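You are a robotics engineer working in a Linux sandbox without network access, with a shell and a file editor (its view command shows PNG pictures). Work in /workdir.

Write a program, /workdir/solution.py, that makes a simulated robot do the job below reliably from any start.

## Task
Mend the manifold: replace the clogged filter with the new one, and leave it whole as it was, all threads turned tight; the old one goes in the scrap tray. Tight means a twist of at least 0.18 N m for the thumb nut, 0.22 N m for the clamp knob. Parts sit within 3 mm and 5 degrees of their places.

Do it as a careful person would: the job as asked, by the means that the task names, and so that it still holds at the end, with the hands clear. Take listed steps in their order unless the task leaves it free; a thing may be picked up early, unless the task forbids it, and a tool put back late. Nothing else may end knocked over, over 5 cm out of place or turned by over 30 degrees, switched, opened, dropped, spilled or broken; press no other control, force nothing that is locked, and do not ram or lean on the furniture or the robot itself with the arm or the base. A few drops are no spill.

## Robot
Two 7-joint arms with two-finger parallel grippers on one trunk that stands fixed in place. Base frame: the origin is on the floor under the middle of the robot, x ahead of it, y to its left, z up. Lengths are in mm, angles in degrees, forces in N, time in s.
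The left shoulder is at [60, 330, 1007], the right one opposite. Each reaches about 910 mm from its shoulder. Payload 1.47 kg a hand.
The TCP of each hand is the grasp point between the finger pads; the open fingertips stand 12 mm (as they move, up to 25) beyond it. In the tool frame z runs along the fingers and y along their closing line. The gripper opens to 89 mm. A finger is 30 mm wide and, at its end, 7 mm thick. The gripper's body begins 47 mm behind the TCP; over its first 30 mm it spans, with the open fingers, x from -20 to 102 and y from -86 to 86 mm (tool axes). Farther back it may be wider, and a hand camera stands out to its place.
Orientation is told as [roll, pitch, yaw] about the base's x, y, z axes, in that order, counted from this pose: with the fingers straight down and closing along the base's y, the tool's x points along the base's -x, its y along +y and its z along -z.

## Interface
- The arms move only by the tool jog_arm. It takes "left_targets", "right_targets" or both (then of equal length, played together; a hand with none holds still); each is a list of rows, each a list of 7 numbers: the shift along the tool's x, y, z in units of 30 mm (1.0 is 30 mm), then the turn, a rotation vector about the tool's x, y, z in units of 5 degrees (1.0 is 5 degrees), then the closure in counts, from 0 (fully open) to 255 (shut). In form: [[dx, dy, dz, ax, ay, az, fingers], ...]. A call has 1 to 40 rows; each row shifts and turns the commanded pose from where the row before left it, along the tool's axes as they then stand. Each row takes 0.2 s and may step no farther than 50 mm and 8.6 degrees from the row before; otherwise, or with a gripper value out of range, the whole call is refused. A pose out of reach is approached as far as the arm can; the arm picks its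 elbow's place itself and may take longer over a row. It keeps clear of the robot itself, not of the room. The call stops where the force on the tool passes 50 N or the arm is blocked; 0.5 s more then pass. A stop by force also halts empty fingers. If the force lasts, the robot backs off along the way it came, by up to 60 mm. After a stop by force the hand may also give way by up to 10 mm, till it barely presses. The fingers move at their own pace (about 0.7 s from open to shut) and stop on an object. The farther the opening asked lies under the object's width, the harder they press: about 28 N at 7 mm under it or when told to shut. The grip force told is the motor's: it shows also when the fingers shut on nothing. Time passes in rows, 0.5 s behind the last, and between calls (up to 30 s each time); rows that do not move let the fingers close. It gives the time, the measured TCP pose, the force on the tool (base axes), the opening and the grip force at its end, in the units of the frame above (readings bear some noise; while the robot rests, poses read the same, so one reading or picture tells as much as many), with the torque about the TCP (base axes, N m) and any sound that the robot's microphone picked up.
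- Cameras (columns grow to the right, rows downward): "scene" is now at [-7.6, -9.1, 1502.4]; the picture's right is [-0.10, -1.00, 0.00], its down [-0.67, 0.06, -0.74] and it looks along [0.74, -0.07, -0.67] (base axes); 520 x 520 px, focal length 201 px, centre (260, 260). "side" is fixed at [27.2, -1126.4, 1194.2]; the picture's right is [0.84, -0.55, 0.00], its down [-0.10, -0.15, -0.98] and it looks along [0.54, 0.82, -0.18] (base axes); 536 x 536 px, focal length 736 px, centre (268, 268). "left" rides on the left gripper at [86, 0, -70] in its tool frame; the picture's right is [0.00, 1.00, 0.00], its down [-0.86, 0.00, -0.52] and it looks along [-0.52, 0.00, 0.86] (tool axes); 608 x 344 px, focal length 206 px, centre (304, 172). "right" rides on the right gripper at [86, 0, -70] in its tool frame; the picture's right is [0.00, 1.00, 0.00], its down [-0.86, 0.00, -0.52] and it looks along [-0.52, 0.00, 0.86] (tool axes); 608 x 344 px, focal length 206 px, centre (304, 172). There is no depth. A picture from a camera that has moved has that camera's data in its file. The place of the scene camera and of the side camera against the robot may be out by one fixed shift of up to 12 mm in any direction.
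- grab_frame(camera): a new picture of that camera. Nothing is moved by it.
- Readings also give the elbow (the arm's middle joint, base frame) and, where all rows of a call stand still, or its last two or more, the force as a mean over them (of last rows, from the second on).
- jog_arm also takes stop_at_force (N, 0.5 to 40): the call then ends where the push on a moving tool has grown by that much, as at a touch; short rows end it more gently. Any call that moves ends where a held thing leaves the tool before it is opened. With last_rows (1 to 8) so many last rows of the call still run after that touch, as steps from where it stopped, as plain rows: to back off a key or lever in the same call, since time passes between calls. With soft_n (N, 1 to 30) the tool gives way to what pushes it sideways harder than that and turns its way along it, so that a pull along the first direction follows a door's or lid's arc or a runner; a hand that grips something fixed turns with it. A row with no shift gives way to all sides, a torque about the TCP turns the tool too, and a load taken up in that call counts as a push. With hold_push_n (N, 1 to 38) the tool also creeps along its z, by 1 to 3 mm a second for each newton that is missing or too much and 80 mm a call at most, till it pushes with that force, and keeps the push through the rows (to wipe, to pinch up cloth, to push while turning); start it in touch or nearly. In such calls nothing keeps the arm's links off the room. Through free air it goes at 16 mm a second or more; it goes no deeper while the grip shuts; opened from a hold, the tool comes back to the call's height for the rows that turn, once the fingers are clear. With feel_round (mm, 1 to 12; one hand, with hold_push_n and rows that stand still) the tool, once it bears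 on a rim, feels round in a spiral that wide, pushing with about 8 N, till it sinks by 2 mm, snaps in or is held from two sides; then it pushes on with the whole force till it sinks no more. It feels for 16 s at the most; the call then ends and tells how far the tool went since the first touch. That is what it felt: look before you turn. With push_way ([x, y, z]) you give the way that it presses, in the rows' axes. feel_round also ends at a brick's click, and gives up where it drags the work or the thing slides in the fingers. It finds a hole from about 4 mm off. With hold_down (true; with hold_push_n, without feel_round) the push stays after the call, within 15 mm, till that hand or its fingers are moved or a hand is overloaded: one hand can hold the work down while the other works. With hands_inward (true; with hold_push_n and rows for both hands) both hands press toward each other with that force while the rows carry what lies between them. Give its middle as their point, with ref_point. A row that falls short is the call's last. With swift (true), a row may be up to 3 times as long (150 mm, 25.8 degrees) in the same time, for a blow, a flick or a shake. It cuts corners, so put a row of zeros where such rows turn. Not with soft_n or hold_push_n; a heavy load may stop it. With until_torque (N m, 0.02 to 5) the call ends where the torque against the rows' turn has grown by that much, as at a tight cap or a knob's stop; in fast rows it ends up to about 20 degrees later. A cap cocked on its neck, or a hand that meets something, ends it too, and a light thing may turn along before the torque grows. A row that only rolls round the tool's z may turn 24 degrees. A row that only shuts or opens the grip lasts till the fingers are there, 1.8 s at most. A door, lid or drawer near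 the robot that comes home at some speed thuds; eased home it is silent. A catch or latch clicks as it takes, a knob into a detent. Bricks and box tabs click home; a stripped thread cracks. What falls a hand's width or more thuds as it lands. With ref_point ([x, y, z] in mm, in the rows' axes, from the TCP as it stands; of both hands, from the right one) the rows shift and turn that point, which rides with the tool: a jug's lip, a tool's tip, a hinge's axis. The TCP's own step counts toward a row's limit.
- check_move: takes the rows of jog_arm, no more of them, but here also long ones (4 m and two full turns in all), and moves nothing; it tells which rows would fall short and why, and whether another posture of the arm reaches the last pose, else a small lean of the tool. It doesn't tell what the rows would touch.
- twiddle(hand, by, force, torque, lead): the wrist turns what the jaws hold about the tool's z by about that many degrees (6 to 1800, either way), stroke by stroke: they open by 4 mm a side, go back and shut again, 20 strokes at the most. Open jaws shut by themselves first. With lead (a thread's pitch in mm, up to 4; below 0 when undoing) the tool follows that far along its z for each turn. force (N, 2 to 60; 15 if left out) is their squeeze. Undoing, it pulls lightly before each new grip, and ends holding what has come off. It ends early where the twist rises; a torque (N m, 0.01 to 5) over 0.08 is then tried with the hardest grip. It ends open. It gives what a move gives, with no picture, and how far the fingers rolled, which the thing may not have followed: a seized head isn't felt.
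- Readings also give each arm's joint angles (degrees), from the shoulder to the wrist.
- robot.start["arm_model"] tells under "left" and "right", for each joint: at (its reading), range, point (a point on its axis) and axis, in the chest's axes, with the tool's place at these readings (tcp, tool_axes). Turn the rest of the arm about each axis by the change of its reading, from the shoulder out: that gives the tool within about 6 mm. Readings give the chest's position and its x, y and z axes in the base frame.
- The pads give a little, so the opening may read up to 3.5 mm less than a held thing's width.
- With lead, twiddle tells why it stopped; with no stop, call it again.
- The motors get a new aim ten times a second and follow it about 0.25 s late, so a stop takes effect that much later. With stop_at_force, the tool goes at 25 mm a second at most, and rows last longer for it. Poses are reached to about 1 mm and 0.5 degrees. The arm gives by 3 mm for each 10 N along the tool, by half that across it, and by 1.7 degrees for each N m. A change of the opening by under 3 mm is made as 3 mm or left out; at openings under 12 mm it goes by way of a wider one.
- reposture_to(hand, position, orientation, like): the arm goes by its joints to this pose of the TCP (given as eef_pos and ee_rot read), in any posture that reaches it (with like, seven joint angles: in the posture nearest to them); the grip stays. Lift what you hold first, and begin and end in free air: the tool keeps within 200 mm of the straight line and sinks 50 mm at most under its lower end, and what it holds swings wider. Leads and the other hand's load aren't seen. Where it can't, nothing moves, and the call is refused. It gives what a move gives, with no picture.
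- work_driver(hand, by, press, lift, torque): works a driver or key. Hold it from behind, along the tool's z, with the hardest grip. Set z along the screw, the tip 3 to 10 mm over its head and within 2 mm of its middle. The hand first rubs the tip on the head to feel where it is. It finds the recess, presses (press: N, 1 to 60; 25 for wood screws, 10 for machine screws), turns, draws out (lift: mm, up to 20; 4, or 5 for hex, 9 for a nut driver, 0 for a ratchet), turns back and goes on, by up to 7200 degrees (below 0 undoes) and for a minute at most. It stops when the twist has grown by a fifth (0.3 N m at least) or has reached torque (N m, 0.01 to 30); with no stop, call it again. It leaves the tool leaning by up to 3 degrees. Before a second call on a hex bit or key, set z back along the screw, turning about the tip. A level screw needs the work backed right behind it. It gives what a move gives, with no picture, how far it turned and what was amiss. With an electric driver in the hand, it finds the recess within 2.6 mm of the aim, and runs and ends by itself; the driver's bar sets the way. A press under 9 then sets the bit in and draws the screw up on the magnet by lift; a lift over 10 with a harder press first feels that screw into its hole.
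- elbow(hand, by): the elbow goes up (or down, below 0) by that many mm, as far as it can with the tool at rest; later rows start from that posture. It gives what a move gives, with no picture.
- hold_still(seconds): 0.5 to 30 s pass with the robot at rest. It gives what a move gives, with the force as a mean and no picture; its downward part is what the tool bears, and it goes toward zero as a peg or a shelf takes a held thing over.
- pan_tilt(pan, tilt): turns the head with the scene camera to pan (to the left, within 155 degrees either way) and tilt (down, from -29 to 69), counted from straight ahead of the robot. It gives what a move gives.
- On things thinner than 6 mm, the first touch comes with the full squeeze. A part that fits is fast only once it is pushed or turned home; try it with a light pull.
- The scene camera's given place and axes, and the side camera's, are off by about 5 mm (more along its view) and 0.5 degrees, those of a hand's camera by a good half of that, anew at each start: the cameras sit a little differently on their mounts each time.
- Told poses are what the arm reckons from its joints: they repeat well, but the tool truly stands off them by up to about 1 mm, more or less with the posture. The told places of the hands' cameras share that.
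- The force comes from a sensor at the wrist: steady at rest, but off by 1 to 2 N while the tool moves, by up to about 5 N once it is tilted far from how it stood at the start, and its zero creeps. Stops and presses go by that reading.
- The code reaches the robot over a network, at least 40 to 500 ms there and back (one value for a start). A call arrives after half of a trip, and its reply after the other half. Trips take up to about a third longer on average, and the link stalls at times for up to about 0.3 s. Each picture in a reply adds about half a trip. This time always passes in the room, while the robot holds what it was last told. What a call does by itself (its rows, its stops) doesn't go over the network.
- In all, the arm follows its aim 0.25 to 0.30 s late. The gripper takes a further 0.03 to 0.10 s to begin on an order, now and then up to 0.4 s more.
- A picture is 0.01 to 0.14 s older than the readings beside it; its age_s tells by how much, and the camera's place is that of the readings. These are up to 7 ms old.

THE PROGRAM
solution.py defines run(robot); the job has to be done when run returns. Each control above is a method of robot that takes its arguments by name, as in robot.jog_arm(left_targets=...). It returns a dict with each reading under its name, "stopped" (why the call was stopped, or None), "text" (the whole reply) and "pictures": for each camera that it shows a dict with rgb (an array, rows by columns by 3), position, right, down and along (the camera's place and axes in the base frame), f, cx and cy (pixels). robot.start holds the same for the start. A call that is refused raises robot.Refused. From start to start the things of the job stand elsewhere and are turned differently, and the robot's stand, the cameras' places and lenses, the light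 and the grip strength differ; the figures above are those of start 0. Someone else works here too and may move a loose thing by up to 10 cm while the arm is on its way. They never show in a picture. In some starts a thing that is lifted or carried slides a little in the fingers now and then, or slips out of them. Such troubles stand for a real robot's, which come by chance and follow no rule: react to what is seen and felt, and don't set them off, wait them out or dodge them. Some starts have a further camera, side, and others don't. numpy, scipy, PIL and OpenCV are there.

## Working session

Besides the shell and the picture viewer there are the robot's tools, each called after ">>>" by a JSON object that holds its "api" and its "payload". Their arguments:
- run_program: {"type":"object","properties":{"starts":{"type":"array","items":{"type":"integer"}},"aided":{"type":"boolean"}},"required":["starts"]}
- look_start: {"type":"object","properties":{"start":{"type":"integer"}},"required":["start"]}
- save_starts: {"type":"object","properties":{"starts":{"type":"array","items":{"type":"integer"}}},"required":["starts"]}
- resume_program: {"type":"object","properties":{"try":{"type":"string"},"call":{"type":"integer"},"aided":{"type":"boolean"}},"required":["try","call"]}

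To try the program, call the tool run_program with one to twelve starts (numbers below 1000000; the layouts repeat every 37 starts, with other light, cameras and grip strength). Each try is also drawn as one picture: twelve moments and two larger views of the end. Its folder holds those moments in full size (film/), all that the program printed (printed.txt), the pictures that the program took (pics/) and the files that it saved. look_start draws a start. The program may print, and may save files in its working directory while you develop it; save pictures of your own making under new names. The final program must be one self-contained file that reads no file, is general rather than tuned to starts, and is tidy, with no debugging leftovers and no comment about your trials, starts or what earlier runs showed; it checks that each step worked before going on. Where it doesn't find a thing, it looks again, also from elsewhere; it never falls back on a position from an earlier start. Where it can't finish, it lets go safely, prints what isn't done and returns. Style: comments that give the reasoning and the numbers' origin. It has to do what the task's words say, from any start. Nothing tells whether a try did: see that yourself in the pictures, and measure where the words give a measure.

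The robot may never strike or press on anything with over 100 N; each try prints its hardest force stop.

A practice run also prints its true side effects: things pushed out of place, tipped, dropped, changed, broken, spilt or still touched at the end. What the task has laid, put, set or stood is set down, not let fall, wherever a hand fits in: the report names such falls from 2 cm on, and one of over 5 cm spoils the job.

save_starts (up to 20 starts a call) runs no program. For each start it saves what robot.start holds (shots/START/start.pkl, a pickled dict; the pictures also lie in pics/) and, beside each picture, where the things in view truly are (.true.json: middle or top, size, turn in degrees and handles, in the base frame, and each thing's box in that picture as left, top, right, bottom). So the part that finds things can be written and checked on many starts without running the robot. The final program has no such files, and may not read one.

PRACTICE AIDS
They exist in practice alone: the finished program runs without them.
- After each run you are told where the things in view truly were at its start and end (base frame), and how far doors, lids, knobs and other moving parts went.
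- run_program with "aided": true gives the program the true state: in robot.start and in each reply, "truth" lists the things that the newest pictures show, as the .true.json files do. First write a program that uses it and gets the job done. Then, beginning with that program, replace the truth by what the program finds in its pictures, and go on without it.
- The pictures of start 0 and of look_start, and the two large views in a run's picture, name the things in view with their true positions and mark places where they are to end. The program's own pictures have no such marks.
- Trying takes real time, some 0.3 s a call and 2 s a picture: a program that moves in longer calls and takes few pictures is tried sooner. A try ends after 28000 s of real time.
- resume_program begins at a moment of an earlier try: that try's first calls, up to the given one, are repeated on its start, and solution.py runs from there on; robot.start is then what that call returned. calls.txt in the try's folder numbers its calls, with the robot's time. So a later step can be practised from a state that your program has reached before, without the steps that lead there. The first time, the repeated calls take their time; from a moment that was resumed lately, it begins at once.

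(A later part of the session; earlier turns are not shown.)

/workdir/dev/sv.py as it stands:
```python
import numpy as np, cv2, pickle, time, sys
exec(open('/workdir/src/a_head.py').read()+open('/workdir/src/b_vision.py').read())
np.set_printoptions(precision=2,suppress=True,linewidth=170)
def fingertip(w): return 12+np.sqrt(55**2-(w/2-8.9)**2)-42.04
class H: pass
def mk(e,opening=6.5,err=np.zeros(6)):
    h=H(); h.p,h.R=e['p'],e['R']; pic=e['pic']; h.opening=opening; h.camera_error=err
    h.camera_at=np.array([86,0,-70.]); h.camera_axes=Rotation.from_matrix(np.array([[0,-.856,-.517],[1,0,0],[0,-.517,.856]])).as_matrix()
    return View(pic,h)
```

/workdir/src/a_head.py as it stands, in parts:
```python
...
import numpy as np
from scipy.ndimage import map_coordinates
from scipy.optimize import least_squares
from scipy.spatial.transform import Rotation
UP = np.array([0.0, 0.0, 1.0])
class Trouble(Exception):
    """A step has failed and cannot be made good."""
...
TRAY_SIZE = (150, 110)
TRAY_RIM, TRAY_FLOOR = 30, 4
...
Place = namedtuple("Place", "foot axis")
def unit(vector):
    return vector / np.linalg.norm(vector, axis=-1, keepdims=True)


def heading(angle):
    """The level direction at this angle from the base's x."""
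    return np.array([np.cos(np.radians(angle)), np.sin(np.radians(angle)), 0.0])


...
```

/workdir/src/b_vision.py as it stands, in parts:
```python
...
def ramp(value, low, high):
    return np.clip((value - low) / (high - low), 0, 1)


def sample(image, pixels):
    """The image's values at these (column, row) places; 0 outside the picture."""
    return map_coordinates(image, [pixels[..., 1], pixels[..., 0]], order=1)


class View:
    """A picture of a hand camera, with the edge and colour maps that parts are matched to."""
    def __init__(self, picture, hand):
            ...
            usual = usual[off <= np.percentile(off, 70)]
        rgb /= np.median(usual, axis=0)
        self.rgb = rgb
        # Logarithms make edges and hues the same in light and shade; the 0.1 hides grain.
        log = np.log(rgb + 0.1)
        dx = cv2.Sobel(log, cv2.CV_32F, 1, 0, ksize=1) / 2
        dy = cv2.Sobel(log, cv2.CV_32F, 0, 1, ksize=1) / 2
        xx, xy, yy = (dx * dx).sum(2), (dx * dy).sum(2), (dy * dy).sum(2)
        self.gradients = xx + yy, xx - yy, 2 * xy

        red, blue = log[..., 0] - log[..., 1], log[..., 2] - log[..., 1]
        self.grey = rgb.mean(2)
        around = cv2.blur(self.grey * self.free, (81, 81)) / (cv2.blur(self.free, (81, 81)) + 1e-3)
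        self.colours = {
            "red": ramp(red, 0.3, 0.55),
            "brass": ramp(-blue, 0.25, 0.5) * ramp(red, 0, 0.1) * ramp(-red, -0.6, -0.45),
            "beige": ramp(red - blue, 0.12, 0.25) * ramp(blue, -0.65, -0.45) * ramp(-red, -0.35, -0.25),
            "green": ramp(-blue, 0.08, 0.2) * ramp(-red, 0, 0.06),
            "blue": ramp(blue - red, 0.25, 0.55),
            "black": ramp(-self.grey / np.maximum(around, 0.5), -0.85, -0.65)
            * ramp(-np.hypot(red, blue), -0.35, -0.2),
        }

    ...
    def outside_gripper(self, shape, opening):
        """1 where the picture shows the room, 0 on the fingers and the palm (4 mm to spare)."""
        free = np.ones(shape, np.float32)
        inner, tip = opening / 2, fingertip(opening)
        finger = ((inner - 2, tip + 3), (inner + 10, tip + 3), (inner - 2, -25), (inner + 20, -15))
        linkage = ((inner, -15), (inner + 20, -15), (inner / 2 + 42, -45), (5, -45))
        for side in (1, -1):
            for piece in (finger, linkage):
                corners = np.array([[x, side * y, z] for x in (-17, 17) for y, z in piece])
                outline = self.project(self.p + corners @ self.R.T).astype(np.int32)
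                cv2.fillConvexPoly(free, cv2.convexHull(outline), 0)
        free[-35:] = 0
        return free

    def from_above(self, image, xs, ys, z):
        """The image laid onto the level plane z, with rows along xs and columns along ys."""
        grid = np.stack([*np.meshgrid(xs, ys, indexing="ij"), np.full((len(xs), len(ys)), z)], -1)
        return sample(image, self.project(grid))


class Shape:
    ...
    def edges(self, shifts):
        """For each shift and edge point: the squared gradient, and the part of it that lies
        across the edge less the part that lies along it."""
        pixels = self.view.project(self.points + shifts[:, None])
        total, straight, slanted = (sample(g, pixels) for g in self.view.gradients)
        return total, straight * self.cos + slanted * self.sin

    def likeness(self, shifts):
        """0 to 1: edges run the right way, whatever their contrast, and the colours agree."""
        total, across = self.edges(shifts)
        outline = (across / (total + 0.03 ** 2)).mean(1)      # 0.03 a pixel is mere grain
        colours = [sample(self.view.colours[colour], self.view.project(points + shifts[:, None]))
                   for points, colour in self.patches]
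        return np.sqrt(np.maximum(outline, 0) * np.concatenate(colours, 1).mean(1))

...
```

View /workdir/dev/m.png

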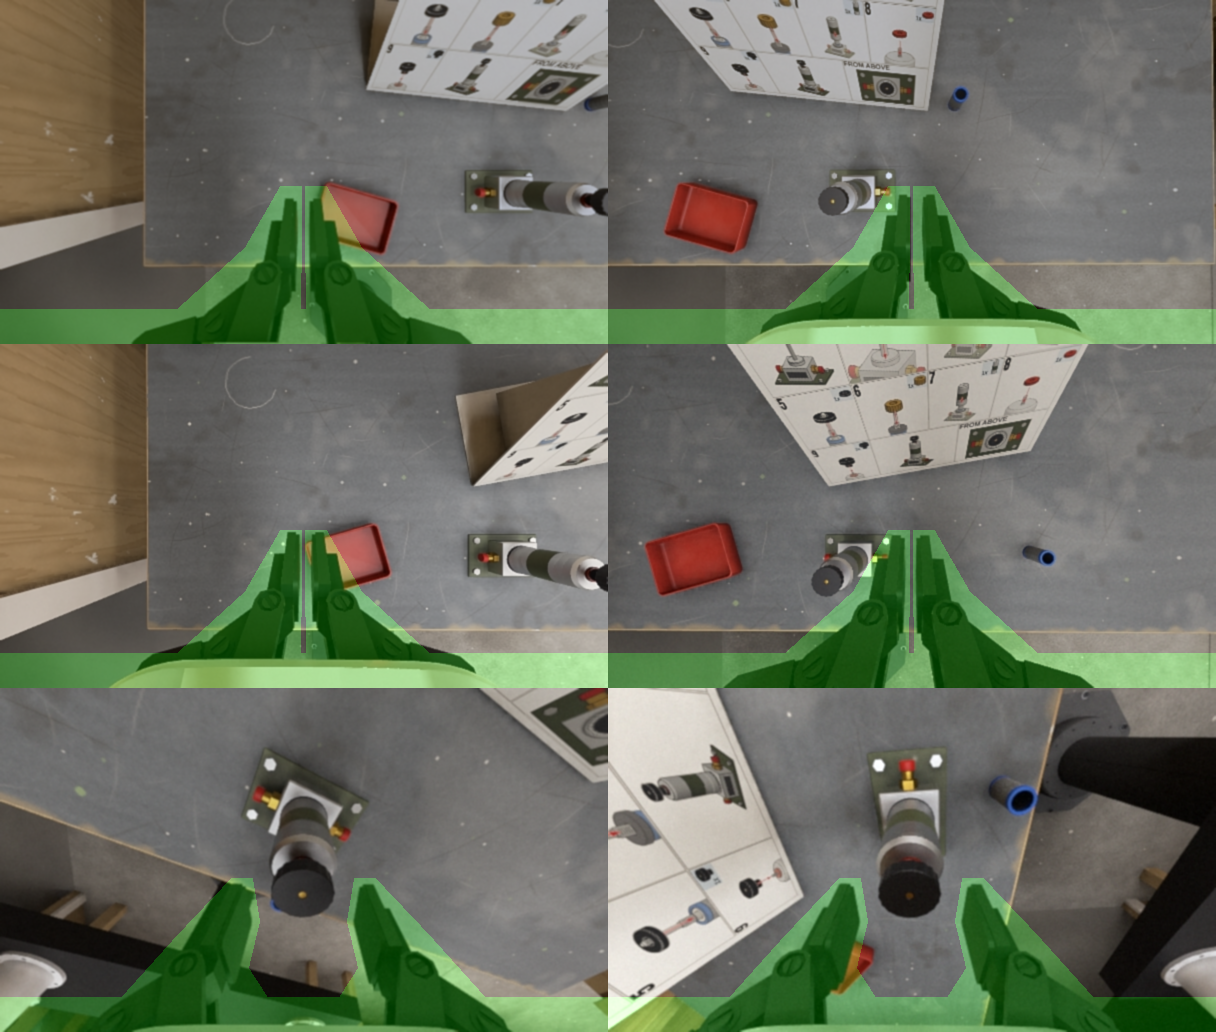

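```bash
cd /workdir; python3 - <<'EOF'
s=open('src/b_vision.py').read()
s=s.replace('''    return map_coordinates(image, [pixels[..., 1], pixels[..., 0]], order=1)
''','''    return cv2.remap(image, np.float32(pixels), None, cv2.INTER_LINEAR)
''')
s=s.replace('''    """The image's values at these (column, row) places; 0 outside the picture."""''','''    """The image's values at a table of (column, row) places; 0 outside the picture."""''')
s=s.replace("self.gradients = xx + yy, xx - yy, 2 * xy","self.gradients = np.dstack([xx + yy, xx - yy, 2 * xy])")
s=s.replace("        total, straight, slanted = (sample(g, pixels) for g in self.view.gradients)\n","        total, straight, slanted = np.moveaxis(sample(self.view.gradients, pixels), 2, 0)\n")
s=s.replace("for points, colour in self.patches]\n","for points, colour in self.patches if len(points)]\n")
s=s.replace('"green": ramp(-blue, 0.08, 0.2) * ramp(-red, 0, 0.06),','"green": ramp(-blue, 0.12, 0.22) * ramp(-red, -0.12, -0.06),')
s=s.replace("(inner / 2 + 42, -45)","(inner / 2 + 52, -45)")
s+='''def bench_height(views):
    """The level at which the bench's stains and scratches coincide in two views from above."""
    xs, ys = np.arange(450, 950, 4.0), np.arange(-380, 380, 4.0)
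    marks = [np.clip(cv2.GaussianBlur(v.grey, (0, 0), 1.5) - cv2.GaussianBlur(v.grey, (0, 0), 4),
                     -0.01, 0.01) * cv2.erode(v.free, np.ones((15, 15))) for v in views]

    def agreement(z):
        a, b = (v.from_above(m, xs, ys, z) for v, m in zip(views, marks))
        # Lines that run from one camera to the other coincide at any level: take them out.
        a, b = (m - m.mean(1, keepdims=True) * (m != 0) for m in (a, b))
        # The cameras are not calibrated yet and may disagree by 8 mm in x.
        return max((np.roll(a, k, 0) * b).sum() for k in range(-2, 3)) / np.sqrt(
            (a * a).sum() * (b * b).sum() + 1e-12)

    return max(np.arange(600, 900, 4.0), key=agreement)


def strongest_line(evidence, xs, ys, length):
    """The stretch of this length, within 25 degrees of the y axis, with the most evidence.
    Gives its middle and the level normal that points away from the robot."""
    step = ys[1] - ys[0]
    rows, columns = np.indices(evidence.shape)
    best = -np.inf
    for slope in np.tan(np.radians(np.arange(-25, 25.1, 0.5))):
        sheared = sample(evidence, np.dstack([columns, rows + slope * ys[columns] / step]))
        summed = cv2.blur(sheared, (int(length / step), 1), borderType=cv2.BORDER_CONSTANT)
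        if summed.max() > best:
            best = summed.max()
            i, j = np.unravel_index(summed.argmax(), summed.shape)
            line = np.array([xs[i] + slope * ys[j], ys[j], 0]), unit(np.array([1, -slope, 0]))
    return line


def find_tray(views, xs, ys, level):
    """The middle of the red tray, or None. What is hidden counts neither for nor against."""
    step = xs[1] - xs[0]
    votes = sum(v.from_above((2 * v.colours["red"] - 1) * v.free, xs, ys, level + TRAY_RIM / 2)
                for v in views)
    u, w = np.meshgrid(*[np.arange(-96, 97, step)] * 2, indexing="ij")
    best, found = 0.3, None       # at least three tenths of it must show
    for angle in np.radians(np.arange(0, 180, 10)):
        box = ((abs(u * np.cos(angle) + w * np.sin(angle)) < TRAY_SIZE[0] / 2)
               & (abs(w * np.cos(angle) - u * np.sin(angle)) < TRAY_SIZE[1] / 2))
        cover = cv2.filter2D(votes, -1, np.float32(box / box.sum()), borderType=cv2.BORDER_CONSTANT)
        if cover.max() > best:
            best = cover.max()
            i, j = np.nonzero(cover > 0.97 * best)
            found = np.array([xs[i].mean(), ys[j].mean(), level + TRAY_FLOOR])
    return found


'''
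open('src/b_vision.py','w').write(s)
s=open('src/a_head.py').read()
s=s.replace("from scipy.ndimage import map_coordinates\n","")
open('src/a_head.py','w').write(s)
EOF
cat > src/c_hand.py <<'EOF'
# ---------------------------------------------------------------------------------------
# Moving

# A pose of the tool. Its fingers always close along a level line: from straight down it is
# leant (camera side up, if positive) and then turned about the vertical.
Pose = namedtuple("Pose", "p yaw lean")
# A part in the fingers: its foot in the tool's axes, and the lean at which it is upright.
Held = namedtuple("Held", "part foot lean")
DOWN = np.diag([-1.0, 1.0, -1.0])

# The wrist's bearing is counted from the direction shoulder to tool. At 180 the camera is on
# the far side and the last joint in its middle; 45 to 315 keeps that joint off its stops.
BEARINGS = sorted(range(45, 316, 15), key=lambda bearing: abs(bearing - 180))
LEANS = (0, 10, 20, 30, 40)


def attitude(yaw, lean):
    return Rotation.from_euler("yz", [lean, yaw], degrees=True).as_matrix() @ DOWN


def between(a, b, share):
    return Pose(*(u + (v - u) * share for u, v in zip(a, b)))


def raised(pose, by):
    return pose._replace(p=pose.p + by * UP)


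def fingertip(opening):
    """How far the fingertips stand beyond the TCP: 12 mm when open and 25 at the most,
    as they swing on 55 mm links."""
    return np.sqrt(55 ** 2 - (opening / 2 - 8.9) ** 2) - 30


def hull(opening):
    """Points, at most 25 mm apart, on the hand's outline in the tool's axes."""
    tip, inner = fingertip(opening), opening / 2
    fingers = [(x, side * (inner + y), z) for x in (-15, 0, 15) for side in (1, -1)
               for y, z in ((0, tip), (8, tip), (16, 0), (28, -22), (42, -47))]
    body = [(x, y, -47) for x in np.linspace(-20, 102, 6) for y in np.linspace(-45, 45, 5)]
    wrist = [(x, y, z) for x in (-50, 105) for y in (-45, -22, 0, 22, 45) for z in (-95, -140)]
    return np.array(fingers + body + wrist, float)


class Hand:
    """One arm with its gripper and camera."""

    def __init__(self, robot, name):
        self.robot, self.name = robot, name
        self.side = 1 if name == "left" else -1
        self.shoulder = np.add(robot.start["chest position"], [60, 330 * self.side, 0])
        self.held, self.closure = None, 0.0
        self.read(robot.start)
        self.pose = Pose(self.p, 0.0, 0.0)
        self.take_stock()
        picture = robot.start["pictures"][name]
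        self.camera_at = self.R.T @ (picture["position"] - self.p)
        self.camera_axes = self.R.T @ np.column_stack([picture[k] for k in ("right", "down", "along")])
        self.camera_error = np.zeros(6)

    def read(self, reply):
        self.p = np.array(reply[self.name + "_eef_pos"], float)
        self.R = Rotation.from_euler("xyz", reply[self.name + "_ee_rot"], degrees=True).as_matrix() @ DOWN
        self.opening = reply[self.name + "_opening"]
        self.force = np.array(reply[self.name + "_ft_force"], float)
        self.twist = reply[self.name + "_moment"][2]

    def take_stock(self):
        """Count on from the measured pose, as the robot does after a stop."""
        self.aim_p, self.aim_R = self.p, self.R
        yaw = np.degrees(np.arctan2(-self.R[0, 1], self.R[1, 1]))
        yaw = self.pose.yaw + (yaw - self.pose.yaw + 180) % 360 - 180
        self.pose = Pose(self.p, yaw, np.degrees(np.arctan2(self.R[2, 0], -self.R[2, 2])))

    def look(self):
        return View(self.robot.grab_frame(camera=self.name)["pictures"][self.name], self)

    # Poses

    def yaw_for(self, point, bearing):
        way = point - self.shoulder
        return np.degrees(np.arctan2(way[1], way[0])) + self.side * bearing

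    def stretch(self, pose):
        """Distance from the shoulder to the wrist's middle, which lies 247 mm behind the TCP
        and 76 mm off the tool's axis. The arm is straight at 649 mm."""
        z = attitude(pose.yaw, pose.lean)[:, 2]
        way = self.shoulder - pose.p + 247 * z
        return np.hypot(way @ z, np.linalg.norm(np.cross(way, z)) - 76)

    def reaches(self, pose):
        bearing = self.side * (pose.yaw - self.yaw_for(pose.p, 0))
        return self.stretch(pose) < 645 and 30 < bearing < 330

    def aimed(self, point, distance, bearing, lean, aside=0):
        """The pose whose z axis points at this point from this distance."""
        yaw = self.yaw_for(point, bearing)
        return Pose(point - attitude(yaw, lean) @ [0, aside, distance], yaw, lean)

    def grasping(self, part, foot, bearing, lean):
        """The pose for taking an upright part: the middle of the bite lies on its axis."""
        point = foot + (part.height - part.bite / 2) * UP
        return self.aimed(point, fingertip(2 * part.radius) - part.bite / 2, bearing, lean)

    def carrying(self, foot, yaw):
        """The pose in which the held part stands upright with its foot at this point."""
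        return Pose(foot - attitude(yaw, self.held.lean) @ self.held.foot, yaw, self.held.lean)

    def held_place(self):
        up = attitude(0, self.held.lean)[2]
        return Place(self.p + self.R @ self.held.foot, self.R @ up)

    def points(self, pose, opening):
        """Points on the outline of the hand and of what it holds, in the base frame."""
        points = hull(opening)
        if self.held:
            part, foot, lean = self.held
            rim = part.radius * np.array([heading(angle) for angle in range(0, 360, 45)])
            points = np.vstack([points, *(foot + (rim + h * UP) @ attitude(0, lean)
                                          for h in np.linspace(0, part.height, 4))])
        return pose.p + points @ attitude(pose.yaw, pose.lean).T

    # Motions

    def play(self, steps, **options):
        """Run (shift, turn) steps in the tool's axes; True if nothing stopped them."""
        rows = [[float(v) for v in (*(shift / 30), *(turn / 5), self.closure)] for shift, turn in steps]
        rows.append([0.0] * 6 + [self.closure])       # a still row lets the arm settle
        for first in range(0, len(rows), 40):
            reply = self.robot.jog_arm(**{self.name + "_targets": rows[first:first + 40]}, **options)
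            self.read(reply)
            if reply["stopped"]:
                self.take_stock()
                break
        # The fingers are told to shut 9 mm too far, so without the part they close in.
        if self.held and self.opening < 2 * self.held.part.radius - 5:
            self.held = None
            raise Dropped
        return not reply["stopped"]

    def go(self, pose, pace=35.0, touch=None, bound=False):
        """Move straight to the pose, by pace mm a row. With touch, stop at that force and
        return False. bound says that the hand holds something that is fixed."""
        start = self.pose._replace(p=self.aim_p)
        count = int(max(1, np.ceil(np.linalg.norm(pose.p - start.p) / pace),
                        np.ceil(np.hypot(pose.yaw - start.yaw, pose.lean - start.lean) / 7.5)))
        steps = []
        for i in range(1, count + 1):
            p, yaw, lean = between(start, pose, i / count)
            R = attitude(yaw, lean)
            steps.append((self.aim_R.T @ (p - self.aim_p),
                          Rotation.from_matrix(self.aim_R.T @ R).as_rotvec(degrees=True)))
            self.aim_p, self.aim_R = p, R
        self.pose = pose
        if not self.play(steps, **({"stop_at_force": touch} if touch else {})):
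            if touch:
                return False
            raise Trouble(f"the {self.name} arm was stopped on its way")
        if not bound:
            if np.linalg.norm(self.p - pose.p) > 5:
                self.take_stock()
                raise Trouble(f"the {self.name} arm fell short of a pose")
            # Rows are relative, so the reckoned aim drifts off the robot's own. Taking over
            # half of each miss removes the drift without chasing the 0.3 mm of scatter.
            miss = Rotation.from_matrix(self.R @ self.aim_R.T).as_rotvec()
            self.aim_p = (self.aim_p + self.p) / 2
            self.aim_R = Rotation.from_rotvec(miss / 2).as_matrix() @ self.aim_R
        return True

    def roll(self, by, rise=0.0, **options):
        """Turn the upright tool about its axis (anticlockwise from above, if positive) at up to
        24 degrees a row, rising as it goes; True if nothing stopped it."""
        count = int(np.ceil(abs(by) / 23.9))
        self.aim_p = self.aim_p - rise * self.aim_R[:, 2]
        self.aim_R = self.aim_R @ Rotation.from_euler("z", -by, degrees=True).as_matrix()
        self.pose = Pose(self.pose.p + rise * UP, self.pose.yaw + by, self.pose.lean)
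        return self.play([(-rise / count * UP, -by / count * UP)] * count, **options)

    def open_to(self, opening):
        """Opening and counts are in line: 89.8 mm at 0, and 0.3545 mm less for each count."""
        self.held = None
        self.closure = float(np.clip((89.8 - opening) / 0.3545, 0, 255))
        self.play([])

    def grip(self, part, foot):
        """Close on an upright part; True if the fingers stopped at its width."""
        self.open_to(2 * part.radius - 9)
        if abs(self.opening - 2 * part.radius) > 3:
            return False
        # Closing has centred the part between the fingers.
        self.held = Held(part, self.R.T @ (foot - self.p) * [1, 0, 1], self.pose.lean)
        return True


EOF
cat > dev/t.py <<'EOF'
exec(open('/workdir/dev/sv.py').read())
for s in (0,5,10,14,17,19,21,34):
    L=pickle.load(open(f'runs/011_start{s}/log.pkl','rb')); T={}
    for e in L:
        for t in e['truth']: T[t['name']]=t
    V=[mk(e) for e in L[:2]]; z=bench_height(V); post=np.array(T['clamp knob']['centre'])
    ys=np.arange(-650,650,3.)
    xs=np.arange(post[0]+70,1150,3.)
    def step(v):
        g,f=v.from_above(np.log(v.grey+.1),xs,ys,z),v.from_above(v.free,xs,ys,z)>.99
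        return np.clip(np.roll(g,-3,0)-np.roll(g,3,0),-.2,.2)*np.roll(f,3,0)*np.roll(f,-3,0)
    e=sum(step(v) for v in V); e[:3]=e[-3:]=0
    c,n=strongest_line(e,xs,ys,420)
    lf=T['leaflet']; a=np.radians(lf['yaw']+90); nt=np.array([np.cos(a),np.sin(a),0]); ct=np.array(lf['centre'])-nt*96.5
    xs=np.arange(250,post[0]-40,3.)
    e=sum(v.from_above(np.clip(v.rgb[...,0]-v.rgb[...,2],0,.4)*v.free,xs,ys,z) for v in V)
    e=e-cv2.blur(e,(1,11))
    c2,n2=strongest_line(e,xs,ys,900)
    t=find_tray(V,np.arange(400,1000,3.),ys,z)
    print(s,z,'leaflet err',(c-ct)[:2],np.degrees(np.arctan2(n[1],n[0])-a).round(1),'edge',c2[0]-post[0],n2[1].round(3),'tray err',t-T['scrap']['top'])
EOF
time python3 dev/t.py
```

```text
0 748.0 leaflet err [-0.62 -2.27] -1.0 edge -152.0 -0.0 tray err [ 5.67 -3.    8.  ]
5 732.0 leaflet err [-3.79  1.41] -0.5 edge -158.79928204081256 0.009 tray err [ 0.  0. -8.]
10 740.0 leaflet err [3.38 0.76] -0.5 edge -152.0 -0.0 tray err [3.12 1.31 0.  ]
14 740.0 leaflet err [-2.91  1.95] 0.0 edge -152.44148046139145 -0.009 tray err [4.33 0.   0.  ]
17 744.0 leaflet err [ 1.79 -1.29] -1.0 edge -155.0 -0.0 tray err [-0.91 -5.    4.  ]
19 732.0 leaflet err [-3.75 -2.09] -0.0 edge -163.49384166813604 -0.009 tray err [-6.07 -3.64 -8.  ]
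21 748.0 leaflet err [-1.55 -4.24] 0.5 edge -150.0 -0.0 tray err [ 6. -1.  8.]
34 744.0 leaflet err [-2.85 -2.68] 0.0 edge -153.0 -0.0 tray err [2.5 2.5 4. ]
real	0m3.737s
user	0m3.660s
sys	0m0.154s
```

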